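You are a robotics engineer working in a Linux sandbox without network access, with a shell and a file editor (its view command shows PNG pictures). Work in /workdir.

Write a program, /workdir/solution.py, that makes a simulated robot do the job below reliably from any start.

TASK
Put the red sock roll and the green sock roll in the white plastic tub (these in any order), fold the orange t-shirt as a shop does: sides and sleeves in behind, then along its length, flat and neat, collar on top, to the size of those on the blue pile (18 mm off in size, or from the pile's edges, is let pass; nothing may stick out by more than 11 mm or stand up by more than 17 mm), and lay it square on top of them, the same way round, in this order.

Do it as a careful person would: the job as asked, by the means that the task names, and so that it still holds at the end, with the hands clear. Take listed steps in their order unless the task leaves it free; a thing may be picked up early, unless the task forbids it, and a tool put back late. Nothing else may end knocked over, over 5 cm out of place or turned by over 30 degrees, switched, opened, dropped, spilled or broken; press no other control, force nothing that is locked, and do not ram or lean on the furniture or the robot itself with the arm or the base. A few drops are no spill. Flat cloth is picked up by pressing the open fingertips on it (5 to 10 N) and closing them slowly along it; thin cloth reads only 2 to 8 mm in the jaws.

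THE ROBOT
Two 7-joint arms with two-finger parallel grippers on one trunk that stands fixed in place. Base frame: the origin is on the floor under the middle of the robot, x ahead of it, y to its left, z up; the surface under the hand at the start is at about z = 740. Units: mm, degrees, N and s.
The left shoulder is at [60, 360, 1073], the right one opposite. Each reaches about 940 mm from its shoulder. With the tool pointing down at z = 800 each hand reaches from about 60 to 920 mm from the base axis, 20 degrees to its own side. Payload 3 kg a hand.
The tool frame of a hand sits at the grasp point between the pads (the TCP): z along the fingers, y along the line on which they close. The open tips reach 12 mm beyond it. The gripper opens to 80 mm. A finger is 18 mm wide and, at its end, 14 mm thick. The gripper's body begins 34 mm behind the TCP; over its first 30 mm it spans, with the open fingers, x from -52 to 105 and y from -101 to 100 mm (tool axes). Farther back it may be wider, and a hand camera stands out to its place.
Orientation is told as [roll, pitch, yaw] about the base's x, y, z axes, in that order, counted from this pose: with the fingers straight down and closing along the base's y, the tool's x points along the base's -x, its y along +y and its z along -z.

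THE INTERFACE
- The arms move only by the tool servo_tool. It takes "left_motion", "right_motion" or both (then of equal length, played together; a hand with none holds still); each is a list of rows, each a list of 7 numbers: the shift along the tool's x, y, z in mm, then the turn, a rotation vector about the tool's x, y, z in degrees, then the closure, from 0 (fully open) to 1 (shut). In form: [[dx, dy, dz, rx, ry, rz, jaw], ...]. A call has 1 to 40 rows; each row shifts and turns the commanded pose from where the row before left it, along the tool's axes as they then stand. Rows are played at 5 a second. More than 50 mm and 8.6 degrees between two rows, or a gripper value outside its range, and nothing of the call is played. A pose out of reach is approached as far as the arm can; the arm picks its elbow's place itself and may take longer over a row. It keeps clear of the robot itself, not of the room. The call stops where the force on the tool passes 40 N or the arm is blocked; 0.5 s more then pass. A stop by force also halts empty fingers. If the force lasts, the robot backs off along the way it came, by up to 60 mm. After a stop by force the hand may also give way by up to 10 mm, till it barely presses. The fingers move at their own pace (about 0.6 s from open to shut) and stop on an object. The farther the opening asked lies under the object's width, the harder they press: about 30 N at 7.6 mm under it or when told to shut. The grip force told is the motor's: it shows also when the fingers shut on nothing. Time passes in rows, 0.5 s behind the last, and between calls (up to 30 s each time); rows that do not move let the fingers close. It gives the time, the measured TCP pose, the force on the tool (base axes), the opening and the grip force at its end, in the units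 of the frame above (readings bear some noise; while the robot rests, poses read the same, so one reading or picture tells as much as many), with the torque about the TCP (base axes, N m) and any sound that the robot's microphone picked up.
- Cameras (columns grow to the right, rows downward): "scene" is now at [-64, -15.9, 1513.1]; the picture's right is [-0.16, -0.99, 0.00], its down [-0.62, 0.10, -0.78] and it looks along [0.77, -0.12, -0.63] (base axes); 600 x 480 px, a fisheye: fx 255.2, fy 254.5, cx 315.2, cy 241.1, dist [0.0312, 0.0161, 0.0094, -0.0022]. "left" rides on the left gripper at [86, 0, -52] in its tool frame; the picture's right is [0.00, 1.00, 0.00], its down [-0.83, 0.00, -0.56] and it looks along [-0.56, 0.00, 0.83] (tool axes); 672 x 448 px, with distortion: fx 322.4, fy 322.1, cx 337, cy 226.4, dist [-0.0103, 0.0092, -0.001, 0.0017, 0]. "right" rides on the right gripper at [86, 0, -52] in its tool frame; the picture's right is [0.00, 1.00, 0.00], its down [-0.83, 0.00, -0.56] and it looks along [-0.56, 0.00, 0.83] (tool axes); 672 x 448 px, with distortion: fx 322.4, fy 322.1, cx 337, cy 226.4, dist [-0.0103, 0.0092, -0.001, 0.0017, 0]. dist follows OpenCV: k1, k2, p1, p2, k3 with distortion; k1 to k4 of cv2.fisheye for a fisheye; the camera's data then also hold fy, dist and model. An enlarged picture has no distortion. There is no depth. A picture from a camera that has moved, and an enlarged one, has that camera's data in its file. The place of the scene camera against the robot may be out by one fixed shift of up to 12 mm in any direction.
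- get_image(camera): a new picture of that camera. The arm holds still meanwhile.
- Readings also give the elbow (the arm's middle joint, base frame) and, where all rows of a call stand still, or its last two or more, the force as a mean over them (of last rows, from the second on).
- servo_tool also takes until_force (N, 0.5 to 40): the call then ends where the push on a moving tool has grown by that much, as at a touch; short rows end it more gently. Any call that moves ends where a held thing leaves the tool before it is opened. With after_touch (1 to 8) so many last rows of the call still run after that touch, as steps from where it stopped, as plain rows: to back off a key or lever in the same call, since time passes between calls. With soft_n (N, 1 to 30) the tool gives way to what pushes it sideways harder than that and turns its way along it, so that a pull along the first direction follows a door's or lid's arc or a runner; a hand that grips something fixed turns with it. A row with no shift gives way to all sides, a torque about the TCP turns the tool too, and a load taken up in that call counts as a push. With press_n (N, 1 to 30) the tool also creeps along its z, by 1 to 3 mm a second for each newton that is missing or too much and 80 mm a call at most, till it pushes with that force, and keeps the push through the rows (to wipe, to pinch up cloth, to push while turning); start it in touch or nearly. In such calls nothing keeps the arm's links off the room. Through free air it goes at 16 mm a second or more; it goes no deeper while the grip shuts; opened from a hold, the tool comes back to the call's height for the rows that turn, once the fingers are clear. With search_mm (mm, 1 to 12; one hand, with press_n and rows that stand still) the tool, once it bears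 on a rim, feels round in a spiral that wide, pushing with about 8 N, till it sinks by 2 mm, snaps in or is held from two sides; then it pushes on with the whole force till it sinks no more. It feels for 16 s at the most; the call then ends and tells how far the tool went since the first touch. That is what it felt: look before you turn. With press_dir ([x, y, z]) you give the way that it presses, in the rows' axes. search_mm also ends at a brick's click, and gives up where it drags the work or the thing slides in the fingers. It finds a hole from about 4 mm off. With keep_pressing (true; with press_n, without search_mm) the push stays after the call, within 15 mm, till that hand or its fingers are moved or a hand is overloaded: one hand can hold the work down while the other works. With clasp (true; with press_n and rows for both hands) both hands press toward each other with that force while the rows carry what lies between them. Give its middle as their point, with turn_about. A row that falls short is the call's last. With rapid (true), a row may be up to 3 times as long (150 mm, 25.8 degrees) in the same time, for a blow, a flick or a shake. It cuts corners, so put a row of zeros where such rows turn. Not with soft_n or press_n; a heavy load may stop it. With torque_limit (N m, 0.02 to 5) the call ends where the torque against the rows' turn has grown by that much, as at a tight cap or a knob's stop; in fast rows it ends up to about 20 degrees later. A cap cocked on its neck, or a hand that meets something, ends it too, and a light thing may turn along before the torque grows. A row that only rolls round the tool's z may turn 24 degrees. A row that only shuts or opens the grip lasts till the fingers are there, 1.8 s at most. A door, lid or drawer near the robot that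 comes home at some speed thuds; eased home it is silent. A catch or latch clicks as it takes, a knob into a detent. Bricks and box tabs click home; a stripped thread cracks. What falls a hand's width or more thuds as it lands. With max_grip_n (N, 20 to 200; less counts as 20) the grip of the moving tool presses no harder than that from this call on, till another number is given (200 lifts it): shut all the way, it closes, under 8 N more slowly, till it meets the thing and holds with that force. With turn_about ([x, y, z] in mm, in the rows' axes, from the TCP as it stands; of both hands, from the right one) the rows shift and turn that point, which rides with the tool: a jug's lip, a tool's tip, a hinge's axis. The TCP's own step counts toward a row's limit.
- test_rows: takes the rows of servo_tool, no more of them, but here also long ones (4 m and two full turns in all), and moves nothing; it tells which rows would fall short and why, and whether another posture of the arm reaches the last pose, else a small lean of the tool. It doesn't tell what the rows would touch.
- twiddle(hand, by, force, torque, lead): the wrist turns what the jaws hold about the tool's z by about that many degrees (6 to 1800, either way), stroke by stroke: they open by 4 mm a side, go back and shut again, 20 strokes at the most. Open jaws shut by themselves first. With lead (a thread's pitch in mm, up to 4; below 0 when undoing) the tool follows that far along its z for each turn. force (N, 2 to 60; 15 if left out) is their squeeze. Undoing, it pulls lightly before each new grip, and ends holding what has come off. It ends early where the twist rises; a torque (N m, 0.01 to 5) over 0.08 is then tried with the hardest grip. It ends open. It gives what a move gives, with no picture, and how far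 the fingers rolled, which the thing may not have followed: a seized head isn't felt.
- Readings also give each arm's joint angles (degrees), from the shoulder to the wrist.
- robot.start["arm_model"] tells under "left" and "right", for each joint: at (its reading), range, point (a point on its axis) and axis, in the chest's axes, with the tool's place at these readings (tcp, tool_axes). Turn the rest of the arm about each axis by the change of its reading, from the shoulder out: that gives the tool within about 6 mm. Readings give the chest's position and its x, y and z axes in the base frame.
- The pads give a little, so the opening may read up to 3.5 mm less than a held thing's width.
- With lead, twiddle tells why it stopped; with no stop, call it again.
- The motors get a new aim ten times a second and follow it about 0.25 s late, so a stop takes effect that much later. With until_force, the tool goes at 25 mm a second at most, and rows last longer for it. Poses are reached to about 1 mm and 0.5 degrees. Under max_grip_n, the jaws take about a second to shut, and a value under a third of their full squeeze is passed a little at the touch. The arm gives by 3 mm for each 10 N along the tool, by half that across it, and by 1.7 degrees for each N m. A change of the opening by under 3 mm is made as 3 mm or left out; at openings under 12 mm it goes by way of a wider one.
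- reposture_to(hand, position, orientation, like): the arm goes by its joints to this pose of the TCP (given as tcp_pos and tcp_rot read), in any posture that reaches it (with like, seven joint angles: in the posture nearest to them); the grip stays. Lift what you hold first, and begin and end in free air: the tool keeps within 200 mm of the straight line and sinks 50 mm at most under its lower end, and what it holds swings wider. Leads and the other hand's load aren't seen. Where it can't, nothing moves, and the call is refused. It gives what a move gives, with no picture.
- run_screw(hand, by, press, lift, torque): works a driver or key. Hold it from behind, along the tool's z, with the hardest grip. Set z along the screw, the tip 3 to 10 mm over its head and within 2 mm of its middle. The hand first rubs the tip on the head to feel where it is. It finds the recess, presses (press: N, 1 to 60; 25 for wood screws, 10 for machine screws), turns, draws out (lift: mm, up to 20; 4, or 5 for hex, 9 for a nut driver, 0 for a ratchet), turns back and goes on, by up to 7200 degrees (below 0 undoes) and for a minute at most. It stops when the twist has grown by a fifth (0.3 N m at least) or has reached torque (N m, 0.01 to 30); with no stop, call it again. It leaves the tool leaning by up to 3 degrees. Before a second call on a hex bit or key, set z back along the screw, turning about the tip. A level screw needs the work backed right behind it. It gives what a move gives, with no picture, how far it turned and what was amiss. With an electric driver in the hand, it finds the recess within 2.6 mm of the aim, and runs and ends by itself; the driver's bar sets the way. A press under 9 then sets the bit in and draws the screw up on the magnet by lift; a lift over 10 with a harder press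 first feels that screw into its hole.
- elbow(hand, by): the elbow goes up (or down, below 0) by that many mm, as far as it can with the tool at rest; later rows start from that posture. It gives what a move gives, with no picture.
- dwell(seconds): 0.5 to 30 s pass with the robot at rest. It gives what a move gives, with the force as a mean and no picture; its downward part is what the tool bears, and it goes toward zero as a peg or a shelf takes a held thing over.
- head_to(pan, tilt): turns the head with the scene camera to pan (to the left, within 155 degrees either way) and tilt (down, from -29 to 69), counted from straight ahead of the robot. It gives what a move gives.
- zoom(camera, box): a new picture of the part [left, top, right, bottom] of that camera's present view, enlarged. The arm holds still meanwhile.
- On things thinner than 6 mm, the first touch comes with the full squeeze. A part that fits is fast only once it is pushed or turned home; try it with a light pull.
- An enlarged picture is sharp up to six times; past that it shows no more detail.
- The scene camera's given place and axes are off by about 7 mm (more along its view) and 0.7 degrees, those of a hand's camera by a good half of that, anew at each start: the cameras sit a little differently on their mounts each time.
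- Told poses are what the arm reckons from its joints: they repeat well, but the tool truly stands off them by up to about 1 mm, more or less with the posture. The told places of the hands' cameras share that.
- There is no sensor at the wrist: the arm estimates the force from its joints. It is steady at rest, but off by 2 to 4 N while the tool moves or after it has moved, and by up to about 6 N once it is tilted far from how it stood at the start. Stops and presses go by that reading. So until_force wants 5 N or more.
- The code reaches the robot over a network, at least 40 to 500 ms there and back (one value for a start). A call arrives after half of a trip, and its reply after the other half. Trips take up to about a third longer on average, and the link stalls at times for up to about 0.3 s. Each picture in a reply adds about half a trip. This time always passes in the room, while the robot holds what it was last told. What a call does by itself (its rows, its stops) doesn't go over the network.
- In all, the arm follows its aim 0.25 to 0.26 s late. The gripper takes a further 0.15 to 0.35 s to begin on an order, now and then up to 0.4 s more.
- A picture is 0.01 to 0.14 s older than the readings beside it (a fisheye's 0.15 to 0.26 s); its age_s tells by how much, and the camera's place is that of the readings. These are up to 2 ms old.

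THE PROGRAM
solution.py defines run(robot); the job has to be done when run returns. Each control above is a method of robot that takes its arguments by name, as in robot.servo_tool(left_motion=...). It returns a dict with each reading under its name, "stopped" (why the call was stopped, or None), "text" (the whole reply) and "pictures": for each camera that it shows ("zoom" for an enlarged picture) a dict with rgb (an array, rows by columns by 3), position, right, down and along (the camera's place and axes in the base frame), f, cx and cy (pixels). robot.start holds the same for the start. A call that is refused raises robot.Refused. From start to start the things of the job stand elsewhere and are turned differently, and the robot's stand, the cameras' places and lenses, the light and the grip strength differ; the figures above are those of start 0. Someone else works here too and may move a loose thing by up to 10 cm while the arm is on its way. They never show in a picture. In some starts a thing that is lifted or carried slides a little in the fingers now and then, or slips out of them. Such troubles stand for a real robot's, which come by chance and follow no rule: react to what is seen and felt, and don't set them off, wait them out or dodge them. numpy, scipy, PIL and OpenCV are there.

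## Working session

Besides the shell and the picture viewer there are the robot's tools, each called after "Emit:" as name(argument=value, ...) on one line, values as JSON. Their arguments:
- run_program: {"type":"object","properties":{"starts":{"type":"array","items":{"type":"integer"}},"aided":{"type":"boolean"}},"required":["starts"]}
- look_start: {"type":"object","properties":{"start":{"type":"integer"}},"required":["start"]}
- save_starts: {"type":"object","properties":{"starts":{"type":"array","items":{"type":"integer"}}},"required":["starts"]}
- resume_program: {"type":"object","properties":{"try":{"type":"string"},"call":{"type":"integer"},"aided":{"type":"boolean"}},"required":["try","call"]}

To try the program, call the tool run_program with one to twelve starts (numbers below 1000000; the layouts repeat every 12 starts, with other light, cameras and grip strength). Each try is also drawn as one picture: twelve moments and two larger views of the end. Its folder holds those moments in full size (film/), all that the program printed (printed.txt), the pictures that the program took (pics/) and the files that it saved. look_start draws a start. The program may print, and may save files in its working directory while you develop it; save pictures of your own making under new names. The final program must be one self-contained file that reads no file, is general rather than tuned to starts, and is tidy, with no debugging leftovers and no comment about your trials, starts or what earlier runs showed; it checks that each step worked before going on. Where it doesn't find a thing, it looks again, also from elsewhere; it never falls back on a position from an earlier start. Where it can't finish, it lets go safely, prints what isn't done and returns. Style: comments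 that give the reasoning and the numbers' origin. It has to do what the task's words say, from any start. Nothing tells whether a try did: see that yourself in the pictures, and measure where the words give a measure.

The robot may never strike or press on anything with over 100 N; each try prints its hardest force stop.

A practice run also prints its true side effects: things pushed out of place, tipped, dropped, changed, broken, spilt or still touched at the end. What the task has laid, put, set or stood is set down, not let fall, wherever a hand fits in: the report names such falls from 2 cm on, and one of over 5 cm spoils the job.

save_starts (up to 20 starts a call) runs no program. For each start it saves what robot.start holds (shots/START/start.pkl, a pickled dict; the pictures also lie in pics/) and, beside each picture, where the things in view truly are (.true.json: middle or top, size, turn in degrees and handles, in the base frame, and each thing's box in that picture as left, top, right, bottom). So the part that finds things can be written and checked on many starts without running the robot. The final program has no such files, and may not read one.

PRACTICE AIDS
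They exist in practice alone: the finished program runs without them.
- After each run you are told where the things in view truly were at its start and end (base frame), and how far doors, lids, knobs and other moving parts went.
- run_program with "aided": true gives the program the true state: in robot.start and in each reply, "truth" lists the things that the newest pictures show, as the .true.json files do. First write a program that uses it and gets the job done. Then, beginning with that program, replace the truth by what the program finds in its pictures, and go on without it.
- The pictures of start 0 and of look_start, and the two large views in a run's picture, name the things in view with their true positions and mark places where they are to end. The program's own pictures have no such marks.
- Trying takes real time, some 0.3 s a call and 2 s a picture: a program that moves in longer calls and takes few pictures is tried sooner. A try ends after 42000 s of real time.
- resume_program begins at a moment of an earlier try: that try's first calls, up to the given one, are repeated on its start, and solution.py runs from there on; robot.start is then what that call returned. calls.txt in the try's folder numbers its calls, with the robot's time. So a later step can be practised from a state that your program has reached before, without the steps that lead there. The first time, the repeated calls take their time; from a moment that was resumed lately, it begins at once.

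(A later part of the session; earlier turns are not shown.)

```bash
cd /workdir; cat src/c_vision.py src/d_cell.py
```

```text
# ---------------------------------------------------------------- seeing
# Pictures are redrawn as plans: views from straight above of a level plane, GRID mm to a pixel,
# with the far side up and the robot's left on the left.

GRID = 1.5
PLAN_X = 1270.0 - GRID * np.arange(560)
PLAN_Y = 750.0 - GRID * np.arange(1060)


def project(picture, points):
    """Column and row at which points of the base frame appear in a picture."""
    d = np.asarray(points, float) - picture["position"]
    depth = np.maximum(d @ picture["along"], 1e-6)
    x, y = d @ picture["right"] / depth, d @ picture["down"] / depth
    if picture.get("model") == "fisheye":
        r = np.hypot(x, y) + 1e-9
        t, k = np.arctan(r), picture["dist"]
        s = t * (1 + k[0] * t ** 2 + k[1] * t ** 4 + k[2] * t ** 6 + k[3] * t ** 8) / r
        x, y = x * s, y * s
    elif "dist" in picture:
        k1, k2, p1, p2, k3 = picture["dist"]
        r2 = np.minimum(x * x + y * y, 4.0)
        s = 1 + k1 * r2 + k2 * r2 ** 2 + k3 * r2 ** 3
        x, y = (x * s + 2 * p1 * x * y + p2 * (r2 + 2 * x * x), y * s + p1 * (r2 + 2 * y * y) + 2 * p2 * x * y)
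    return picture["cx"] + picture["f"] * x, picture["cy"] + picture.get("fy", picture["f"]) * y


def to_base(rows, columns):
    return np.stack([PLAN_X[0] - GRID * np.asarray(rows), PLAN_Y[0] - GRID * np.asarray(columns)], -1)


def to_plan(points):
    """Column and row in a plan of flat points."""
    points = np.asarray(points, float)
    return np.stack([(PLAN_Y[0] - points[..., 1]) / GRID, (PLAN_X[0] - points[..., 0]) / GRID], -1)


def plan(picture, z, layer):
    """A layer (an array the size of the picture) redrawn on the level plane at height z."""
    grid = np.stack(np.broadcast_arrays(PLAN_X[:, None], PLAN_Y[None, :], z), -1).astype(np.float32)
    u, v = project(picture, grid)
    return cv2.remap(layer, u.astype(np.float32), v.astype(np.float32), cv2.INTER_LINEAR)


def unhidden(picture):
    """Pixels of a hand camera that its own open fingers, low on both sides, cannot cover."""
    v, u = np.indices(picture["rgb"].shape[:2])
    down, aside = (v - picture["cy"]) / picture["f"], np.abs(u - picture["cx"]) / picture["f"]
    return (down < 0.245) | (aside < 0.32) | (aside > 0.4 + down)


def tints(picture):
    """Log red/green, log blue/green and log brightness, each less that of the wooden top.

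    Ratios do not change in a shadow, and taking the wood's off removes the camera's colour cast.
    """
    logs = np.log(cv2.GaussianBlur(picture["rgb"], (0, 0), 0.7).astype(np.float32) + 3)
    t = np.dstack([logs[..., 0] - logs[..., 1], logs[..., 2] - logs[..., 1], logs[..., 1]])
    # The wood is sought among the pixels that show the plane of the top within the arms' reach.
    # Under all casts its ratios lie near 0.22 and -0.33, so the search starts there.
    u, v = project(picture, np.mgrid[560:1100:6, -450:350:6, TABLE:TABLE + 1].reshape(3, -1).T)
    seen = (u >= 0) & (u < t.shape[1]) & (v >= 0) & (v < t.shape[0])
    some, wood = t[v[seen].astype(int), u[seen].astype(int)], np.array([0.22, -0.33, 4.8])
    for spread in (0.13, 0.09, 0.06):
        near = (np.abs(some[:, :2] - wood[:2]).max(1) < spread) & (some[:, 2] > 4.0)
        if near.sum() > 50:
            wood = np.median(some[near], axis=0)
    return t - wood.astype(np.float32)


def coloured(picture, colour):
    """Mask of a colour. The bounds lie about half way between its tints and the wood's (0, 0)."""
    red, blue, light = np.moveaxis(tints(picture), -1, 0)
    if colour == "orange":                    # tints about (0.16, -0.41)
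        mask = (red - blue > 0.27) & (blue < -0.14) & (red > -0.02) & (red < 0.45) & (light > -2.0)
    elif colour == "red":                     # (0.73, 0.23)
        mask = (red > 0.42) & (light > -1.8)
    elif colour == "green":                   # (-0.66, -0.15)
        mask = (red < -0.3) & (blue < 0.12) & (red + blue < -0.35) & (light > -1.8)
    elif colour == "blue":                    # (-0.48, 0.6), against grey as well
        mask = (blue - red > 0.72) & (blue > 0.35)
    elif colour == "wood":
        mask = (np.abs(red) < 0.13) & (np.abs(blue) < 0.14) & (light > -1.0)
    else:                                     # white or grey, (-0.2, 0.25)
        mask = (blue - red > 0.2) & (blue - red < 0.72) & (blue > 0.08) & (light > -1.6)
    return mask.astype(np.float32)


def patches(mask, least):
    """The connected patches of a plan mask with at least that area (mm2), largest first."""
    count, labels, stats, _ = cv2.connectedComponentsWithStats(mask.astype(np.uint8), connectivity=4)
    order = sorted(range(1, count), key=lambda k: -stats[k, cv2.CC_STAT_AREA])
    return [labels == k for k in order if stats[k, cv2.CC_STAT_AREA] * GRID ** 2 >= least]


def points_of(mask):
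    return to_base(*np.nonzero(mask))


def opened(mask, size):
    disc = cv2.getStructuringElement(cv2.MORPH_ELLIPSE, (size, size))
    return cv2.morphologyEx(mask.astype(np.uint8), cv2.MORPH_OPEN, disc) > 0


def box_round(points, top):
    middle, (a, b), turn = cv2.minAreaRect(points.astype(np.float32))
    return Box(middle, wrap(turn if a >= b else turn + 90, 180), max(a, b) + GRID, min(a, b) + GRID, top)


# colour, the lowest and highest level of its outline, its top, and its rough length and width
THINGS = {
    "red sock roll": ("red", 754.0, 770.0, 785.0, 66.0, 46.0),
    "green sock roll": ("green", 754.0, 770.0, 785.0, 66.0, 46.0),
    "tub": ("grey", 750.0, 785.0, 785.0, 182.0, 129.0),
    "basket": ("grey", 750.0, 800.0, 800.0, 310.0, 234.0),
    "pile": ("blue", 750.0, 776.0, 781.0, 226.0, 205.0),
    "full pile": ("blue", 750.0, 790.0, 781.0, 240.0, 214.0),
}
# What lies in or on a thing belongs to its footprint.
CONTENTS = {"basket": ("orange",), "tub": ("red", "green"), "full pile": ("orange",)}


def find_box(picture, name):
    """The footprint of a thing that is wholly in view, or None.

    Redrawn at its top's height, a thing's sides smear toward the camera; redrawn at its foot's,
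    away from it. What both plans share is the footprint.
    """
    colour, low, high, top, length, width = THINGS[name]
    mask, clear = coloured(picture, colour), unhidden(picture).astype(np.float32)
    for content in CONTENTS.get(name, ()):
        mask = np.maximum(mask, cv2.dilate(coloured(picture, content), np.ones((5, 5))))
    shared = (plan(picture, low, mask * clear) > 0.5) & (plan(picture, high, mask * clear) > 0.5)
    unseen = cv2.dilate((plan(picture, high, clear) < 0.5).astype(np.uint8), np.ones((5, 5))) > 0
    for patch in patches(opened(shared, 3), 0.45 * length * width):
        box = box_round(points_of(patch), top)
        # A thing that touches the edge of the view may be cut off, so its size must fit closely.
        allowed = 0.06 if (patch & unseen).any() else 0.25
        if max(abs(box.length / length - 1), abs(box.width / width - 1)) < allowed:
            return box
    return None


def table_edges(picture):
    """The least x and the greatest y of the top, as far as the picture shows it."""
    top = points_of(patches(opened(plan(picture, TABLE, coloured(picture, "wood")) > 0.5, 7), 0.0)[0])
    return np.percentile(top[:, 0], 0.3) - GRID, np.percentile(top[top[:, 0] < 900, 1], 99.7) + GRID


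def remounted(picture, error):
    """The picture's camera data corrected by a mount error (shift in mm, turn in degrees; tool axes)."""
    tool = picture["tool"]
    turn = tool @ Rotation.from_rotvec(error[3:], degrees=True).as_matrix() @ tool.T
    return dict(picture, position=picture["position"] + tool @ error[:3],
                **{axis: turn @ picture[axis] for axis in ("right", "down", "along")})


def wood_grain(picture):
    """The grain of the bare top in the plan, and where it can be trusted."""
    t = tints(picture)
    bare = (np.abs(t[..., :2]).max(-1) < 0.16) & unhidden(picture)
    bare = cv2.morphologyEx(bare.astype(np.uint8), cv2.MORPH_CLOSE, np.ones((3, 3)))
    light = plan(picture, TABLE, np.ascontiguousarray(t[..., 2]))
    trusted = cv2.erode((plan(picture, TABLE, bare.astype(np.float32)) > 0.9).astype(np.uint8), np.ones((13, 13)))
    return (cv2.GaussianBlur(light, (0, 0), 0.8) - cv2.GaussianBlur(light, (0, 0), 4.0)) * trusted, trusted


def grain_matches(first, second, half=22, search=18):
    """Pairs of flat points that show the same spot of grain in two plans, with how sharply they fit."""
    (grain, trusted), (other, also) = first, second
    share = cv2.blur((trusted & also).astype(np.float32), (2 * half + 1, 2 * half + 1))
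    edge, pairs = half + search, []
    for i in range(edge, share.shape[0] - edge, half):
        for j in range(edge, share.shape[1] - edge, half):
            if share[i, j] < 0.9:
                continue
            score = cv2.matchTemplate(other[i - edge:i + edge + 1, j - edge:j + edge + 1],
                                      grain[i - half:i + half + 1, j - half:j + half + 1], cv2.TM_CCORR_NORMED)
            r, c = np.unravel_index(np.argmax(score), score.shape)
            if score[r, c] < 0.4 or min(r, c) == 0 or max(r, c) == 2 * search:
                continue
            # A parabola through the peak gives its place between pixels and its sharpness.
            before, after = np.array([score[r - 1, c], score[r, c - 1]]), np.array([score[r + 1, c], score[r, c + 1]])
            bend = 2 * score[r, c] - before - after + 1e-6
            shift = np.array([r, c]) - search + (after - before) / (2 * bend)
            pairs.append((to_base(i, j), to_base(i + shift[0], j + shift[1]), np.sqrt(bend)))
    return pairs


def mount_errors(pictures):
    """Each hand camera's error on its mount, from views of the top with the wrists turned differently.

    The told places are off by about 4 mm and 0.4 degrees, which is over 10 mm on the table. The
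    true mounts are those with which all views put each spot of grain in the same place.
    """
    part = {"left": slice(0, 6), "right": slice(6, 12)}
    likely = np.tile([4.0] * 3 + [0.4] * 3, 2)
    errors = np.zeros(12)
    for search in (18, 5):
        views = [remounted(p, errors[part[p["hand"]]]) for p in pictures]
        grains = [wood_grain(v) for v in views]
        links = []
        for a in range(len(views)):
            for b in range(a):
                pairs = grain_matches(grains[a], grains[b], search=search)
                if pairs:
                    here, there, weight = map(np.array, zip(*pairs))
                    rays = [(np.c_[flat, np.full(len(flat), TABLE)] - views[k]["position"]) @ camera_axes(views[k])
                            for k, flat in ((a, here), (b, there))]
                    links.append((a, b, *rays, weight))
        if not links:
            break

        def misfit(trial):
            cameras = [remounted(p, trial[part[p["hand"]]]) for p in pictures]
            rest = [(on_table(cameras[a], ra) - on_table(cameras[b], rb)) * w * 3 for a, b, ra, rb, w in links]
            return np.concatenate([r.ravel() for r in rest] + [trial / likely])

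        errors = least_squares(misfit, errors, loss="cauchy" if search < 10 else "soft_l1", x_scale=likely).x
    return {hand: errors[part[hand]] for hand in HANDS}


def camera_axes(picture):
    return np.stack([picture["right"], picture["down"], picture["along"]], 1)


def on_table(picture, rays):
    rays = rays @ camera_axes(picture).T
    return picture["position"][:2] + rays[:, :2] * ((TABLE - picture["position"][2]) / rays[:, 2:])


# ---------------------------------------------------------------- the work place

CLEAR = TABLE + 115                           # tips at this height pass over all that is on the table


class Cell:
    """The robot at its table: its arms, its corrected cameras and what it has found there."""

    def __init__(self, robot):
        self.robot = robot
        self.arms = Arms(robot)
        self.errors = {h: np.zeros(6) for h in HANDS}
        self.boxes = {}                       # where the things are now
        self.home = {}                        # where those were that have been pushed aside
        self.front = None                     # x of the table's front edge
        self.lane = None                      # y of the middle of the shirt when it lies open

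    def picture(self, hand):
        raw = self.robot.get_image(camera=hand)["pictures"][hand]
        return remounted(dict(raw, hand=hand, tool=tool_axes(self.arms.at(hand))), self.errors[hand])

    def parked(self, hand):
        """High on the hand's own side, out of the other's way."""
        return pose((500.0, 540.0 * SIDE[hand]), TABLE + 290)

    def viewpoint(self, hand, y, lean=-10.0):
        """Leaned back a little at this height, the camera sees from the table's front edge to x = 930."""
        y = np.clip(y * SIDE[hand], -100.0, 540.0) * SIDE[hand]
        return pose((670.0, y), TABLE + 363, lean=(lean, 0.0))

    def travel(self, **goals):
        """Take empty hands to poses in free air, rising first where they are low."""
        here = {h: self.arms.at(h) for h in goals}
        low = {h: changed(p, z=CLEAR) for h, p in here.items() if p[2] < CLEAR - 5}
        self.arms.must(*([low] if low else []), goals)

    def view(self, hand, y, lean=-10.0):
        goals, other = {hand: self.viewpoint(hand, y, lean)}, OTHER[hand]
        if abs(self.arms.at(other)[1] - goals[hand][1]) < 330 and not self.arms.holds(other):
            goals[other] = self.parked(other)
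        self.travel(**goals)
        return self.picture(hand)

    def find(self, name, hand, picture=None):
        """Look for a thing: in the picture at hand, where it was last seen, then along the table."""
        box = find_box(picture, name) if picture else None
        places = [(hand, self.boxes[name].middle[1])] if name in self.boxes else []
        places += [(h, y * SIDE[h]) for h in (hand, OTHER[hand]) for y in (330.0, 130.0, 530.0)]
        for h, y in places:
            far = name == "tub" or name in self.boxes and self.boxes[name].middle[0] > 850
            for lean in (14.0, 26.0) if far else (-6.0, -16.0):
                box = box or find_box(self.view(h, y, lean), name)
        if box is None:
            raise Trouble("the %s was not found" % name)
        self.boxes[name] = box
        return box

    def survey(self):
        """Calibrate both hand cameras on the bare middle of the table, then find its edges and the things."""
        pictures = []
        for hand in HANDS:
            side = SIDE[hand]
            for goal in (pose((640.0, 130.0 * side), TABLE + 358, 0.0, lean=(-10.0, 0.0)),
                         pose((660.0, 60.0 * side), TABLE + 218, -90.0 * side),
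                         pose((705.0, 40.0 * side), TABLE + 248, -180.0 * side, lean=(25.0, 0.0))):
                self.arms.must({hand: goal, OTHER[hand]: self.parked(OTHER[hand])})
                pictures.append(self.picture(hand))
        self.errors = mount_errors(pictures)
        self.front = table_edges(remounted(pictures[0], self.errors["left"]))[0]
        self.travel(**{h: self.viewpoint(h, 350.0 * SIDE[h], -6.0) for h in HANDS})
        self.find("basket", "left", self.picture("left"))
        self.find("pile", "right", self.picture("right"))

    def obstacles(self):
        return [self.boxes[name] for name in ("basket", "pile", "tub") if name in self.boxes]

    def slide(self, name, hand, goal, contact, within):
        """Slide a thing until it is seen to be within that many mm of the box goal, or three times.

        contact(box, way, play) is the hand's pose against the box that moves it that way, or that
        many mm short of it. Both open fingers bear on the thing, 94 mm apart, so that it takes the
        hand's turn as well.
        """
        for _ in range(3):
            box = self.boxes[name]
            way = goal.middle - box.middle
            if np.linalg.norm(way) < within:
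                break
            self.home.setdefault(name.split()[-1], box)
            start = contact(box, way, 18.0)
            self.travel(**{hand: changed(start, z=CLEAR)})
            if self.arms.go({hand: changed(start, z=box.top + 12), "speed": 30}, {hand: start, "speed": 14}):
                self.arms.go({hand: contact(box, way, 0.0), "speed": 9}, {hand: contact(goal, way, 0.0), "speed": 22},
                             {hand: contact(goal, way, 12.0)})
                self.boxes[name] = goal
            self.find(name, hand)
        return self.boxes[name]

    def move_basket(self, goal, within):
        """Push the empty basket away by its near wall, or draw it back by the inside of that wall."""
        def contact(box, way, play):
            # Half a finger is 9 mm. The tips reach 22 mm below the rim, so the body stays above it.
            # Leaned the way they go, they meet the wall first and do not wedge its rim down.
            beyond, lean = (-4 - play, 18.0) if way[0] > 0 else (20 + play, 0.0)
            along = heading(box.turn)
            return pose(box.middle + (beyond - box.length / 2) * along, box.top - 22, box.turn, OPEN, lean * along)

        return self.slide("basket", "left", goal, contact, within)

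    def move_pile(self, goal, within, name="pile"):
        """Push the pile sideways by its lower shirt, which carries what lies on it."""
        def contact(box, way, play):
            # The folded shirts narrow toward the fold, so their sides slant by about 4 degrees.
            # The lean keeps all but the tips off the upper layers.
            side = np.sign(way[1])
            inward = side * across(heading(box.turn - 4 * side))
            return pose(box.middle - (112 + play) * inward, TABLE + 11, box.turn + 90 - 4 * side, OPEN, (15 if side > 0 else 25) * inward)

        return self.slide(name, "right", goal, contact, within)
```

```bash
cd /workdir; cat src/e_socks.py src/f_outline.py src/g_cloth.py
```

```text
# ---------------------------------------------------------------- socks
# The tub stands at the end of the arm's reach. The hand gets there only leaning outward, and it
# can lean only with its camera on the far side. So a roll is taken across its width with that
# lean, turned to point away from the robot and set down in one half of the tub.

SOCKS = ("red sock roll", "green sock roll")
SOCK_SLOT = 35.0                              # half a roll and some play from the tub's middle
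SOCK_FREE = 60.0                              # a roll is 53 mm wide when the jaws stop squeezing it
SOCK_OFFSET = 6.0                             # gripped this far toward its near end, for reach
SOCK_LEAN = 26.0


def over_tub(cell, hand, opening):
    """Look down into the tub from above its near side, and note where it stands now.

    A held roll hides the lower half of the picture. What is left spans 210 mm of the table, so
    a tub that was moved may take a second look from farther out or in.
    """
    tub = cell.boxes["tub"]
    out = unit(tub.middle - shoulder(hand)[:2])
    for short in (120.0, 60.0, 180.0, 230.0):
        cell.travel(**{hand: pose(tub.middle - short * out, TABLE + 310, bearing(out) - 180 * SIDE[hand], opening, 25 * out)})
        picture = cell.picture(hand)
        seen = find_box(picture, "tub")
        if seen:
            cell.boxes["tub"] = seen
            return picture
    raise Trouble("the tub is out of sight")


def socks_in_tub(cell, picture):
    """The middles of the rolls that lie in the tub."""
    inside = {}
    for name in SOCKS:
        points = points_of(opened(plan(picture, TABLE + 30, coloured(picture, THINGS[name][0])) > 0.5, 3))
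        # A wall or the other roll may hide much of a roll, whose outline has 3000 mm2.
        if len(points) * GRID ** 2 > 500 and cell.boxes["tub"].gap(np.median(points, axis=0)) < -8:
            inside[name] = np.median(points, axis=0)
    return inside


def take_sock(cell, hand, name):
    arms = cell.arms
    sock = cell.find(name, hand)
    for _ in range(4):
        # The camera looks along the roll. It goes to the side that needs the least winding of the wrist.
        yaw = min((sock.turn + k * 180 for k in range(-2, 3)), key=lambda y: abs(y + 100 * SIDE[hand]))
        toward = -heading(yaw)
        cell.travel(**{hand: pose(sock.middle - 50 * toward, TABLE + 125, yaw, OPEN, 12 * toward)})
        # A last look from close by, in case the roll was moved while the arm was on its way.
        again = find_box(cell.picture(hand), name)
        if again is None or np.linalg.norm(again.middle - sock.middle) > 8 or abs(wrap(again.turn - sock.turn, 180)) > 12:
            sock = cell.boxes[name] = again or cell.find(name, hand)
            continue
        pile = cell.boxes["pile"]
        level = pile.top if pile.gap(again.middle) < 0 else TABLE
        grips = [pose(again.middle - SOCK_OFFSET * toward, level + 15, yaw, 76.0, lean * toward)
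                 for lean in np.arange(SOCK_LEAN, -1.0, -2.0)]
        grip = next((p for p in grips if clearance(p, cell.obstacles()) >= 5), grips[-1])
        arms.must({hand: changed(grip, z=grip[2] + 50)})
        if arms.go({hand: grip, "speed": 10}, until_force=10):
            arms.go({hand: changed(grip, opening=SHUT)})
        arms.go({hand: changed(arms.at(hand), z=grip[2] + 100), "speed": 30})
        return arms.holds(hand) and arms.width(hand) > 12
    return False


def set_sock_down(cell, hand, taken):
    """Set the held roll in the half of the tub that is free. Returns without it if it was lost."""
    arms = cell.arms
    over_tub(cell, hand, SHUT)
    tub = cell.boxes["tub"]
    along = heading(tub.turn)
    out = across(along) * np.sign(across(along) @ (tub.middle - shoulder(hand)[:2]))
    slots = [tub.middle + s * SOCK_SLOT * along for s in (-1, 1)]
    slot = max(slots, key=lambda s: min([np.linalg.norm(s - t) for t in taken] or [np.linalg.norm(s - shoulder(hand)[:2])]))
    # The tub is 119 mm wide inside and the roll 64 mm long, so the roll may lie 12 mm short of the middle.
    spot = pose(slot - (12 + SOCK_OFFSET) * out, TABLE + 19, arms.at(hand)[3], SHUT, SOCK_LEAN * out)
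    spot[3] += wrap(bearing(-out) - spot[3])
    # With more lean the gripper's body comes down to the rim, and the roll is let go some mm higher.
    spot[2] += max(0.0, tub.top + 2 - body_points(reachable(hand, spot))[:, 2].min())
    arms.must({hand: changed(spot, z=TABLE + 100)}, {hand: changed(spot, z=TABLE + 68), "speed": 20})
    if arms.holds(hand):
        arms.go({hand: spot, "speed": 8}, until_force=7)
        arms.go({hand: changed(arms.at(hand), opening=SOCK_FREE)})
    arms.must({hand: changed(arms.at(hand), z=CLEAR), "speed": 25})


def put_socks_away(cell, hand="right"):
    cell.find("tub", hand)
    inside = {}
    for _ in range(7):
        left_out = [name for name in SOCKS if name not in inside]
        if not left_out:
            return
        try:
            if take_sock(cell, hand, left_out[0]):
                set_sock_down(cell, hand, list(inside.values()))
        except Trouble as trouble:
            print("socks:", trouble)
        if cell.arms.holds(hand):
            raise Trouble("no way to set the %s down" % left_out[0])
        inside = socks_in_tub(cell, over_tub(cell, hand, OPEN))
    raise Trouble("the sock rolls are not both in the tub")


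# ---------------------------------------------------------------- the shirt's outline
# Points of the flat shirt are given as (aside, down): mm from its middle line and from the line
# through the collar's tips. The figures are measured on pictures of the shirt lying flat.

NECK = [(0, 18), (30, 13), (57, 0), (69, 11)]
SHOULDER = [(152, 44), (215, 80)]
CUFF = [(273, 127), (222, 212)]
HALF_WIDTH, LENGTH = 180.0, 485.0


def mirrored(points):
    return [(-aside, down) for aside, down in reversed(points)]


# Stretches of the outline, all running round the shirt the same way, for the side with aside > 0.
TOP_PART = mirrored(NECK[1:]) + NECK + SHOULDER
SLEEVE_PART = NECK + SHOULDER + CUFF
HEM_PART = [(HALF_WIDTH, LENGTH - 140), (HALF_WIDTH, LENGTH), (HALF_WIDTH - 170, LENGTH)]


class Lie:
    """How a flat part of the shirt lies: where its pattern's origin is, and the bearing of "down"."""

    def __init__(self, origin, turn, misfit=0.0):
        self.origin, self.turn, self.misfit = np.asarray(origin, float), turn, misfit

    def at(self, points):
        points = np.asarray(points, float)
        return self.origin + points[..., 1:] * heading(self.turn) - points[..., :1] * across(heading(self.turn))

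    def pattern(self, points):
        d = np.asarray(points, float) - self.origin
        return np.stack([-d @ across(heading(self.turn)), d @ heading(self.turn)], -1)


class Sight:
    """The shirt as one picture shows it on the level plane at height z."""

    def __init__(self, picture, z, front):
        self.picture, self.z = picture, z
        found = patches(opened(plan(picture, z, coloured(picture, "orange")) > 0.5, 3), 2500.0)
        if not found:
            raise Trouble("the shirt is not in view")
        self.mask = found[0]
        self.points = points_of(self.mask)
        # Where the cloth hangs over the table's edge or leaves the picture, its outline tells nothing.
        shown = plan(picture, z, unhidden(picture).astype(np.float32)) > 0.9
        self.known = (cv2.erode(shown.astype(np.uint8), np.ones((5, 5))) > 0) & (PLAN_X[:, None] > front)
        depth = [cv2.distanceTransform(m.astype(np.uint8), cv2.DIST_L2, 5) for m in (~self.mask, self.mask)]
        self.outside = GRID * (depth[0] - depth[1] + self.mask - 0.5)
        contours = cv2.findContours(self.mask.astype(np.uint8), cv2.RETR_EXTERNAL, cv2.CHAIN_APPROX_NONE)[0]
        columns, rows = max(contours, key=len)[:, 0].T
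        self.rim = to_base(rows, columns)[self.known[rows, columns]]

    def _errors(self, points, wanted, order):
        """By how much points are farther out of the cloth than wanted. Unseen ones count as 6 mm."""
        columns, rows = np.moveaxis(to_plan(points), -1, 0)
        error = map_coordinates(self.outside, [rows, columns], order=order, mode="nearest") - wanted
        return np.where(map_coordinates(self.known, [rows, columns], order=0), error, 6.0)

    def fit(self, part, side, turn, leeway):
        """The lie at which a stretch of the pattern, on that side (1 or -1), best follows the outline.

        Probes 4 mm inside and outside of the stretch are tried all along the outline and at all
        turns within the leeway, and the best tries are refined. The misfit is their mean error in mm.
        """
        corners = np.array(part, float)
        run = np.r_[0.0, np.cumsum(np.linalg.norm(np.diff(corners, axis=0), axis=1))]
        line = np.stack([np.interp(np.arange(0.0, run[-1], 8.0), run, c) for c in corners.T], 1)
        step = np.gradient(line, axis=0)
        outward = np.c_[step[:, 1], -step[:, 0]] / np.linalg.norm(step, axis=1)[:, None]
        probes = np.vstack([line + 4 * outward, line - 4 * outward]) * (side, 1)
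        wanted = np.repeat([4.0, -4.0], len(line))
        anchor = line[len(line) // 2] * (side, 1)
        tries = []
        for angle in np.arange(turn - leeway, turn + leeway + 1, 5.0):
            shape = Lie((0, 0), angle).at(probes - anchor)
            cost = np.minimum(np.abs(self._errors(self.rim[::3, None] + shape, wanted, 0)), 12).mean(1)
            tries.append((cost.min(), *self.rim[::3][cost.argmin()], angle))
        lies = []
        for _, *guess in sorted(tries)[:3]:
            best = least_squares(lambda g: self._errors(Lie(g[:2], g[2]).at(probes - anchor), wanted, 1), guess,
                                 loss="cauchy", f_scale=2.0, x_scale=(1, 1, 0.4), max_nfev=20)
            lies.append(Lie(Lie(best.x[:2], best.x[2]).at(-anchor), best.x[2], np.minimum(np.abs(best.fun), 12).mean()))
        return min(lies, key=lambda lie: lie.misfit)

    def tip(self, direction):
        """The shirt's farthest point that way, and the direction from it into the cloth."""
        reach = self.points @ direction
        tip = self.points[reach > reach.max() - 3].mean(0)
        return tip, unit(self.points[np.linalg.norm(self.points - tip, axis=1) < 45].mean(0) - tip)

    def edge(self, lie, side, begin, end):
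        """How far aside, at those two distances down, the straight line along one long edge runs."""
        aside, down = lie.pattern(self.points).T
        steps = np.arange(begin, end, 10.0)
        bands = [(d + 5, (side * aside[(down >= d) & (down < d + 10)]).max()) for d in steps if ((down >= d) & (down < d + 10)).any()]
        at, reach = np.array(bands).T
        line = least_squares(lambda k: np.interp(at, (begin, end), k) - reach, [np.median(reach)] * 2, loss="cauchy", f_scale=2.0)
        return side * line.x

    def ends(self, lie, aside):
        """How far down the cloth begins and ends on the line that far aside."""
        across_line, down = lie.pattern(self.points).T
        down = down[np.abs(across_line - aside) < 4]
        if len(down) < 100:
            raise Trouble("the shirt is not where its outline said")
        return np.percentile(down, [0.2, 99.8]) + (-GRID / 2, GRID / 2)

    def ring(self, lie):
        """How much darker than the cloth beside it the seam is that only the front's collar has.

        That seam follows an ellipse 67 mm wide and 70 mm deep. It is sought within 8 mm of there.
        """
        light = np.log(cv2.GaussianBlur(self.picture["rgb"][..., 1].astype(np.float32), (0, 0), 0.5) + 3)
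        angles = np.radians(np.arange(-58.0, 59.0, 1.5))
        shifts = np.mgrid[-8:9:1.0, -3:14:1.0].reshape(2, -1).T[:, None]

        def along(grown):
            flat = lie.at(shifts + np.c_[(67 + grown) * np.sin(angles), (70 + grown) * np.cos(angles)])
            columns, rows = project(self.picture, np.dstack([flat, np.full(flat.shape[:2], self.z)]))
            return map_coordinates(light, [rows, columns], order=1, mode="nearest")

        return np.clip((along(-4.0) + along(9.0)) / 2 - along(0.0), -0.1, 0.1).mean(1).max()


# ---------------------------------------------------------------- handling cloth

PINCH_FORCE = 8.0                             # flat cloth wants 5 to 10 N
PINCH = 40.0                                  # opening that gathers a ridge of 20 mm between the pads
RIDGE = PINCH / 2
LOOSE = 48.0                                  # opening that lets a bunch of cloth go
AJAR = 16.0                                   # and one that just frees a ridge


def touching(p, level=TABLE):
    """Pose p at the height at which the lowest corner of its fingers, 18 by 14 mm, meets the level."""
    axes = tool_axes(p)
    return changed(p, z=level + 9 * abs(axes[2, 0]) + (p[6] / 2 + 14) * abs(axes[2, 1]))


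def pinch_pose(cell, hand, xy, ridge, opening=PINCH, slack=0.0):
    """The best pose that pinches up a ridge with about that bearing at the flat point xy.

    The hand leans where reach or the things on the table ask for it, rather about the line of
    closing than along it, since both tips should touch.
    """
    options = [(abs(tilt) + 3 * abs(cant) + 0.8 * abs(off) + 0.1 * abs(yaw - ridge), yaw, tilt, cant)
               for off in np.arange(-slack, slack + 1, 10.0) for k in range(-2, 3)
               for yaw in [ridge + off + 180 * k] if yaw_fits(hand, xy, yaw)
               for tilt in range(-36, 21, 4) for cant in (-12, -6, 0, 6, 12)]
    for _, yaw, tilt, cant in sorted(options):
        p = touching(pose(xy, TABLE, yaw, opening, tilt * heading(yaw) + cant * across(heading(yaw))))
        if wrist_distance(hand, p) <= WRIST_REACH and clearance(p, cell.obstacles()) >= 5:
            return p
    raise Trouble("the %s hand cannot pinch at %s" % (hand, np.round(xy)))


def pinch(cell, **grips):
    """Press the open tips on the cloth and shut them. A hand that caught nothing tries again, wider and slower."""
    arms = cell.arms

    def above(height, speed, **change):
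        return {**{h: changed(p, z=p[2] + height, **change) for h, p in grips.items()}, "speed": speed}

    arms.must(above(85, ROW_SHIFT), above(35, 25), above(8, 14))
    for closing_rows, next_opening in ((1, 46.0), (3, 58.0), (3, None)):
        here = {h: arms.at(h) for h in grips}
        # Pressing creeps at 16 mm a second or more. Seven rows cover the last 8 mm and build up the force.
        if not arms.go({**here, "rows": 7}, {**{h: changed(p, opening=SHUT) for h, p in here.items()}, "rows": closing_rows},
                       press_n=PINCH_FORCE):
            arms.go({h: changed(arms.at(h), opening=SHUT) for h in grips})
        grips = {h: p for h, p in grips.items() if not arms.holds(h)}
        if not grips:
            return
        if next_opening:
            arms.must(above(8, 14, opening=SHUT), above(8, 14, opening=next_opening))
    raise Trouble("a pinch caught no cloth")


def pinch_tip(cell, hand, tip, inward):
    """Take a corner of the shirt, with the ridge running into the cloth."""
    ridge = -90 * SIDE[hand] + wrap(bearing(inward) + 90 * SIDE[hand])
    pinch(cell, **{hand: pinch_pose(cell, hand, tip + 17 * inward, ridge, 46.0, slack=40.0)})


def carry(cell, *legs, **options):
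    """Move hands that hold the shirt, and make sure that they still do."""
    holding = [h for h in HANDS if cell.arms.holds(h)]
    done = cell.arms.go(*legs, **options)
    if not all(cell.arms.holds(h) for h in holding if cell.arms.opening[h] == SHUT):
        raise Trouble("the shirt slipped out of the fingers")
    if not done and not options:
        raise Trouble("a move with the shirt was cut short: %s" % (cell.arms.now["stopped"] or "out of reach"))
    return done


def release(poses):
    """The legs that let the cloth go at these poses and rise from it."""
    loose = {h: changed(p, opening=LOOSE) for h, p in poses.items() if h in HANDS}
    return [loose, {**{h: changed(p, z=p[2] + 40) for h, p in loose.items()}, "speed": 20},
            {h: changed(p, z=max(p[2] + 60, CLEAR)) for h, p in loose.items()}]


def smooth_off(poses, outward):
    """The legs that let a fold go. The fingers barely open and leave it outward, laying its ridge over."""
    def moved(way, rise, speed):
        return {**{h: changed(p, xy=p[:2] + way * outward, z=p[2] + rise, opening=AJAR) for h, p in poses.items() if h in HANDS},
                "speed": speed}

    return [moved(0, 0, 10), moved(36, 0, 12), moved(48, 30, 17), moved(48, 105, ROW_SHIFT)]


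def keep_one(cell):
    """Open and park the hands, but for one that has hold of the shirt. Returns that hand, or None."""
    arms = cell.arms
    kept = next((h for h in HANDS if arms.holds(h)), None)
    idle = [h for h in HANDS if h != kept]
    arms.go({h: changed(arms.at(h), opening=OPEN) for h in idle})
    cell.travel(**{h: cell.parked(h) for h in idle})
    return kept


def look(cell, hand, y, z=TABLE + 3):
    return Sight(cell.view(hand, y), z, cell.front + 4)
```

```bash
cd /workdir; cat src/h_open.py src/i_fold.py
```

```text
# ---------------------------------------------------------------- opening the shirt out
# The lowest point of a hanging cloth is a corner, and a cloth that is trailed onto the table lies
# with that corner bare at its end. From a cuff it is the opposite corner of the hem. Held by
# those two, the other sleeve hangs free, and its shoulder is on the same side as the hem corner.
# Held by that shoulder and that corner, the whole shirt hangs open.

DIAGONAL = 520.0                              # cuff to hem corner is 577 mm, less the grips and some slack
FOLD = 117.0                                  # half the pile's width, and 10 mm that the fold's roll takes
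SHOULDER_GRIP, HEM_GRIP = (FOLD, 47.0), (FOLD, LENGTH - 14)       # a whole finger inside the edge
SIDE_SPAN = HEM_GRIP[1] - SHOULDER_GRIP[1]
CUFF_HANG = CUFF[0][0] + FOLD - RIDGE         # how low the far cuff hangs from a fold's line
BODY_HANG = HALF_WIDTH + FOLD - RIDGE         # and how low the far side of the body
FITS = 3.0                                    # a flat part fits the pattern to 1 or 2 mm, any other to 4 or more
FRONT_RING = 0.04                             # the front's collar seam reads 0.07 to 0.09, plain cloth 0.015


def empty_basket(cell):
    """Lift the heap out and trail it onto the table between the pile and the basket."""
    arms = cell.arms
    for height in (53.0, 35.0, 20.0, 20.0, None):
        picture = cell.view("left", cell.boxes["basket"].middle[1], -6.0)
        basket = cell.find("basket", "left", picture)
        cloth = points_of(opened(plan(picture, TABLE + 40, coloured(picture, "orange")) > 0.5, 5))
        cloth = cloth[basket.gap(cloth) < -12]
        if len(cloth) * GRID ** 2 < 400:
            return
        if height is None:
            raise Trouble("the shirt is still in the basket")
        middle = cloth[np.argmin(np.linalg.norm(cloth - cloth.mean(0), axis=1))]
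        along, aside = basket.local(middle)
        middle = basket.middle + np.clip(along, -120, 120) * heading(basket.turn) + np.clip(aside, -65, 65) * across(heading(basket.turn))
        grip = pose(middle, TABLE + height, basket.turn, PINCH)
        begin = max(cell.boxes["pile"].corners()[:, 1].max() + 50, -300.0)
        last = pose((660.0, basket.corners()[:, 1].min() - 70), TABLE + 60, 0.0, SHUT)
        try:
            arms.must({"left": changed(grip, z=CLEAR), "right": cell.parked("right")}, {"left": grip, "speed": 25},
                      {"left": changed(grip, opening=SHUT)})
            if arms.holds("left"):
                # The heap hangs 250 mm low. It goes down more gently than 45 degrees, so its end trails.
                carry(cell, {"left": pose(middle, TABLE + 350, 0.0, SHUT)}, {"left": changed(last, xy=(660.0, begin), z=TABLE + 300)},
                      {"left": changed(last, xy=(660.0, begin + 15), z=TABLE + 265)}, {"left": last, "speed": 40}, *release({"left": last}))
        except Trouble as trouble:
            print("emptying the basket:", trouble)
            let_go(cell)


def make_room(cell):
    """Push the basket out of the arms' way, and choose where along the table the shirt is to lie."""
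    basket = cell.boxes["basket"]
    cell.move_basket(basket.moved((895 + basket.length / 2, max(basket.middle[1], 240.0)), 0.0), 25.0)
    # The hem goes as far left as the right hand can follow, unless the pile or the table's end decide.
    hem = max(360.0, cell.boxes["pile"].corners()[:, 1].max() + 20 + LENGTH)
    hem = min(hem, table_edges(cell.view("left", 250.0))[1] - 30)
    cell.lane = hem - (LENGTH - HEM_GRIP[1]) - SIDE_SPAN / 2


def trail(cell, hand, *legs):
    """Hang the shirt from the hand and trail it toward the hand's side, then go on with the legs."""
    def spot(x, y, height):
        return {hand: pose((x, 20.0 + y * SIDE[hand]), TABLE + height, -55.0 * SIDE[hand], SHUT)}

    # The shirt hangs 550 mm low from a corner. The hand stays high enough to keep it off the pile.
    here = cell.arms.at(hand)
    carry(cell, {hand: changed(here, z=max(here[2], TABLE + 150)), OTHER[hand]: cell.parked(OTHER[hand])},
          spot(700, -80, 610), {**spot(720, -110, 590), "rows": 2}, spot(670, 30, 470), spot(600, 230, 260), *legs)


def let_go(cell):
    """Lay the shirt on the middle of the table if a hand has it, and open both hands."""
    hand = keep_one(cell)
    if hand:
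        last = {hand: pose((660.0, 20.0 + 120 * SIDE[hand]), TABLE + 90, -55.0 * SIDE[hand], SHUT)}
        trail(cell, hand, last, *release(last))


def take_end(cell, hand):
    """Trail the shirt from the hand and take its end with the other."""
    other, side = OTHER[hand], SIDE[hand]
    trail(cell, hand)
    sight = look(cell, other, 20.0 - 130 * side, TABLE + 4)
    away = sight.points - cell.arms.at(hand)[:2]
    away = away[away[:, 1] * side < -60]
    if not len(away):
        raise Trouble("the end of the shirt is not in view")
    pinch_tip(cell, other, *sight.tip(unit(away[np.argmax(np.linalg.norm(away, axis=1))])))


def pair(x, y, span, height, lead=(0.0, 0.0), yaw=85.0):
    """Both shut hands side by side about y. The left one is ahead by lead, in x and in height."""
    return {"left": pose((x + lead[0], y + span / 2), TABLE + height + lead[1], -yaw, SHUT),
            "right": pose((x, y - span / 2), TABLE + height, yaw, SHUT)}


def draw_apart(cell, place, span):
    """Lift the shirt to place(span). False if it comes taut before the hands are that far apart."""
    arms = cell.arms
    sure = min(np.linalg.norm(arms.at("left")[:3] - arms.at("right")[:3]) + 20, span - 10)
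    carry(cell, {h: changed(arms.at(h), z=max(arms.at(h)[2], TABLE + 80)) for h in HANDS}, place(sure))
    return carry(cell, {**place(span), "speed": 5}, until_force=10)


def lay_diagonal(cell, y):
    """Trail the part below the taut diagonal onto the table, away from its edge, and let the right hand go."""
    # That part hangs 340 mm low. Its end is drawn over the table's front edge, which smooths it.
    end = {"left": pose((860.0, y + 230), TABLE + 75, -85.0, SHUT), "right": pose((830.0, y - 220), TABLE + 60, 85.0, SHUT)}
    carry(cell, pair(cell.front - 40, y, DIAGONAL, 400), pair(cell.front - 40, y, DIAGONAL, 270), pair(660, y, DIAGONAL, 170),
          pair(825, y + 10, DIAGONAL - 20, 95), end, *release({"right": end["right"]}))


def find_shirt(cell):
    """A sight of the whole shirt, wherever it lies on the table."""
    for hand, y in (("right", -120.0), ("left", 150.0), ("right", -400.0), ("left", 400.0)):
        try:
            sight = look(cell, hand, y, TABLE + 6)
        except Trouble:
            continue
        middle = sight.points[:, 1].mean()
        return sight if abs(middle - y) < 120 else look(cell, "left" if middle > 0 else "right", middle, TABLE + 6)
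    raise Lost("the shirt is not on the table")


def take_by_side(cell, tries):
    """End with the right hand on a shoulder and the left on the hem corner below it."""
    arms = cell.arms
    y = max(60.0, cell.boxes["pile"].corners()[:, 1].max() + 255)
    for attempt in range(tries):
        try:
            if not any(arms.holds(h) for h in HANDS):
                pinch_tip(cell, "right", *find_shirt(cell).tip(heading(-90 + 35 * (attempt % 3))))
            hand = "right" if arms.holds("right") else "left"
            take_end(cell, hand)
            if not draw_apart(cell, lambda span: pair(720, 40, span, 420), DIAGONAL):
                # The first grip was not on a corner, but the second is.
                carry(cell, {hand: changed(arms.at(hand), opening=OPEN)}, {hand: cell.parked(hand)})
                continue
            lay_diagonal(cell, y)
            sight = look(cell, "right", y - 90)
            lie, mirror = sight.fit(SLEEVE_PART, -1, 38.0, 45.0), sight.fit(SLEEVE_PART, 1, -38.0, 45.0)
            note("sleeve", lie, mirror)
            if lie.misfit < min(mirror.misfit, FITS + 0.5):
                pinch(cell, right=pinch_pose(cell, "right", lie.at((-FOLD, SHOULDER_GRIP[1])), lie.turn, slack=30.0))
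                return
            if mirror.misfit < FITS + 0.5:    # the left hand had the cuff: begin again from the free sleeve
                arms.must(*release({"left": arms.at("left")}), {"left": cell.parked("left")})
                tip = mirror.at(CUFF[0])
                pinch_tip(cell, "right", tip, unit(mirror.at((200.0, 140.0)) - tip))
        except Trouble as trouble:
            print("opening the shirt:", trouble)
            keep_one(cell)
    raise Trouble("the shirt could not be opened out")


def spread(cell, lead):
    """Draw the shirt over the table's front edge, away from the robot, which smooths its near side.

    The left hand is ahead by lead along the cloth if it holds the hem's corner, not the fold's line.
    """
    def at(x, height, slope):
        return pair(cell.front + x, cell.lane, SIDE_SPAN, height, lead * heading(slope))

    draw_apart(cell, lambda span: pair(620, cell.lane, span, CUFF_HANG + 40, (0.0, lead)), SIDE_SPAN)
    end = at(300, 35, 35)
    carry(cell, at(-60, CUFF_HANG + 20, 90), at(-60, 200, 90), at(70, 120, 55), {**at(260, 70, 40), "speed": 40},
          {**end, "speed": 25}, *release(end))


def pinch_line(cell, right, left):
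    ridge = bearing(left - right)
    pinch(cell, right=pinch_pose(cell, "right", right, ridge), left=pinch_pose(cell, "left", left, ridge - 180))


def open_out(cell, tries):
    """Lay the shirt face up, collar to the right, and take it by the ends of the near fold's line."""
    take_by_side(cell, tries)
    spread(cell, 60.0)
    for _ in range(3):
        sight = look(cell, "left", cell.lane - 20)
        top, hem = sight.fit(TOP_PART, -1, 90.0, 30.0), sight.fit(HEM_PART, -1, 90.0, 30.0)
        grips = top.at((-FOLD, SHOULDER_GRIP[1])), hem.at((-FOLD, HEM_GRIP[1]))
        span = np.linalg.norm(grips[1] - grips[0])
        note("spread", top, hem, span, sight.ring(top))
        if max(top.misfit, hem.misfit) > FITS + 1.5 or not SIDE_SPAN - 80 < span < SIDE_SPAN + 25:
            break
        pinch_line(cell, *grips)
        if sight.ring(top) > FRONT_RING and max(top.misfit, hem.misfit) < FITS and span > SIDE_SPAN - 25:
            return
        spread(cell, 0.0)                     # this turns the shirt over and smooths its other side
    raise Trouble("the shirt does not lie open")


# ---------------------------------------------------------------- folding
# The shirt lies face up along the table with its collar to the right. Each fold is made the way
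# it is done in the air: two hands pinch the ends of the fold's line and lift it, so that the
# part beyond hangs down, and that part is trailed under as the line is laid down again.

WIDTH = 211.0                                 # the pile's shirts look 205 to 215 mm wide
ROLL = 10.0                                   # a fold ends this far inside the line that was pinched
DRAG = 25.0                                   # a laid sheet is drawn on this far, which takes its slack out
LOW = 9.0                                     # height of the tips when they let a fold go


def laying(hang, low):
    """Way and height of a hand that lays a sheet down which hung that low and just touched.

    With way + height = hang the sheet would buckle, and on a circle it would drag all the time.
    The power 1.4 runs between the two.
    """
    heights = [h for h in hang * np.array([1.0, 0.7, 0.4, 0.15]) if h > low + 5]
    return [((hang ** 1.4 - h ** 1.4) ** (1 / 1.4), h) for h in heights] + [(hang + DRAG, low)]


def fold_near_side(cell):
    """Lift the whole shirt by the near fold's line and trail it toward the robot."""
    def at(x, height, speed=ROW_SHIFT):
        return {**pair(cell.front + x, cell.lane, SIDE_SPAN, height, yaw=90.0), "speed": speed}

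    # First the front is drawn over the table's edge, which turns back a corner that lies folded on it.
    carry(cell, at(20, 220), at(-60, CUFF_HANG + 15), at(-60, 150), at(70, 80), at(270, 70, 40), at(370, CUFF_HANG + 12))
    touch = 30 + RIDGE + BODY_HANG + DRAG
    path = [at(touch - way, height, 32) for way, height in laying(BODY_HANG, LOW)]
    carry(cell, at(378, CUFF_HANG, 15), *path, *smooth_off(path[-1], heading(180)))


def far_grips(cell):
    """The ends of the far fold's line, measured from the near fold."""
    sight = look(cell, "left", cell.lane - 20)
    top = sight.fit(TOP_PART, 1, 90.0, 25.0)
    span = (60.0, LENGTH - 20)
    near, far = sight.edge(top, -1, *span), sight.edge(top, 1, 260.0, span[1])
    note("near fold", top, near, far, sight.ring(top))
    if top.misfit > FITS + 0.5 or abs(near[0] + WIDTH / 2) > 22:
        raise Trouble("the near side is not folded as it should be")
    fold = top.at(np.c_[near, span])
    lie = Lie(fold[0], bearing(fold[1] - fold[0]))
    begin, end = sight.ends(lie, WIDTH + ROLL)
    return lie.at([(WIDTH + ROLL, begin + 17), (WIDTH + ROLL, end - 14)])


def fold_far_side(cell):
    """Raise the far fold's line like a lid over the near fold, and tuck the far side under it."""
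    right, left = far_grips(cell)
    pinch_line(cell, right, left)
    held, inward = {h: cell.arms.at(h) for h in HANDS}, across(unit(left - right))

    def at(way, height, speed):
        return {**{h: changed(p, xy=p[:2] + way * inward, z=TABLE + height) for h, p in held.items()}, "speed": speed}

    # The sleeve hangs 136 mm low and the body's side 43 mm. Each needs as much way to lie down again.
    end = at(RIDGE - DRAG, LOW + 2, 16)
    carry(cell, at(35, 60, 35), at(100, 135, 40), at(160, 162, 35), at(148, 142, 25), at(62, 62, 28), at(22, 24, 20), end,
          *smooth_off(end, -inward))


def middle_grips(cell):
    """The far and the near grip for the fold across the strip."""
    sight = look(cell, "left", cell.lane - 20, TABLE + 7)
    box = box_round(sight.points, TABLE)
    lie = Lie(box.middle, 90 + wrap(box.turn - 90, 180))
    near, far = (sight.edge(lie, side, -190.0, 220.0) for side in (-1, 1))
    # The collar's tips are to end a little beyond the hem.
    middle = (sight.ends(lie, 0.0)[1] - box.length / 2) / 2 + 4
    note("strip", box.middle, box.turn, box.length, box.width, near, far, far - near, middle)
    if np.abs(far - near - WIDTH).max() > 32 or abs(box.length - LENGTH) > 30:
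        raise Trouble("the sides are not folded as they should be")
    return lie.at([(far.mean() - 14, middle), (near.mean() + 20, middle)]), box


def fold_onto_pile(cell, far, near):
    """Lift the strip by its middle, turn it and trail both halves onto the pile, the collar's on top."""
    pile = cell.boxes["pile"]
    turn, span = bearing(far - near), np.linalg.norm(far - near)
    # The wrists pass each other only if the near hand leans back.
    cell.travel(right=pose(near - (20, 150), CLEAR + 60, turn, PINCH, 20 * heading(turn)),
                left=pose(far + (0, 110), CLEAR + 60, turn - 180, PINCH))
    pinch(cell, left=touching(pose(far, TABLE + 3, turn - 180, PINCH)), right=touching(pose(near, TABLE + 3, turn, PINCH, 20 * heading(turn))))

    def at(middle, z, angle, speed):
        half = span / 2 * heading(angle)
        return {"left": pose(middle + half, z, angle - 180, SHUT), "right": pose(middle - half, z, angle, SHUT, 20 * heading(angle)),
                "speed": speed}

    hang, here, along = LENGTH / 2 - RIDGE, (far + near) / 2, heading(pile.turn)
    last = pile.middle + (4 - 120 + RIDGE) * along
    touch, high = last + (hang + DRAG - 10) * along, pile.top + hang + 30
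    carry(cell, *(at(here + (touch - here) * k, high, turn + (pile.turn + 90 - turn) * k, 40) for k in np.linspace(0, 1, 5)))
    path = [at(touch - min(way, hang + DRAG - 10) * along, pile.top + height, pile.turn + 90, 26) for way, height in laying(hang, LOW + 5)]
    carry(cell, {**path[0], "speed": 12}, *path[1:], *smooth_off(path[-1], -along))


def fold_and_stack(cell, tries):
    open_out(cell, tries)
    fold_near_side(cell)
    fold_far_side(cell)
    grips, strip = middle_grips(cell)
    # The left hand reaches the pile only if that is pushed up to the shirt.
    pile = cell.find("pile", "right")
    goal = pile.moved((668.0, strip.corners()[:, 1].min() - 125), 0.0)
    if goal.middle[1] > pile.middle[1] + 20:
        cell.move_pile(goal, 22.0)
    fold_onto_pile(cell, *grips)


def put_back(cell):
    """Return what was pushed aside."""
    if "basket" in cell.home:
        cell.move_basket(cell.home["basket"], 28.0)
    if "pile" in cell.home:
        cell.boxes["full pile"] = cell.boxes["pile"]
        cell.move_pile(cell.home["pile"], 28.0, "full pile")
```

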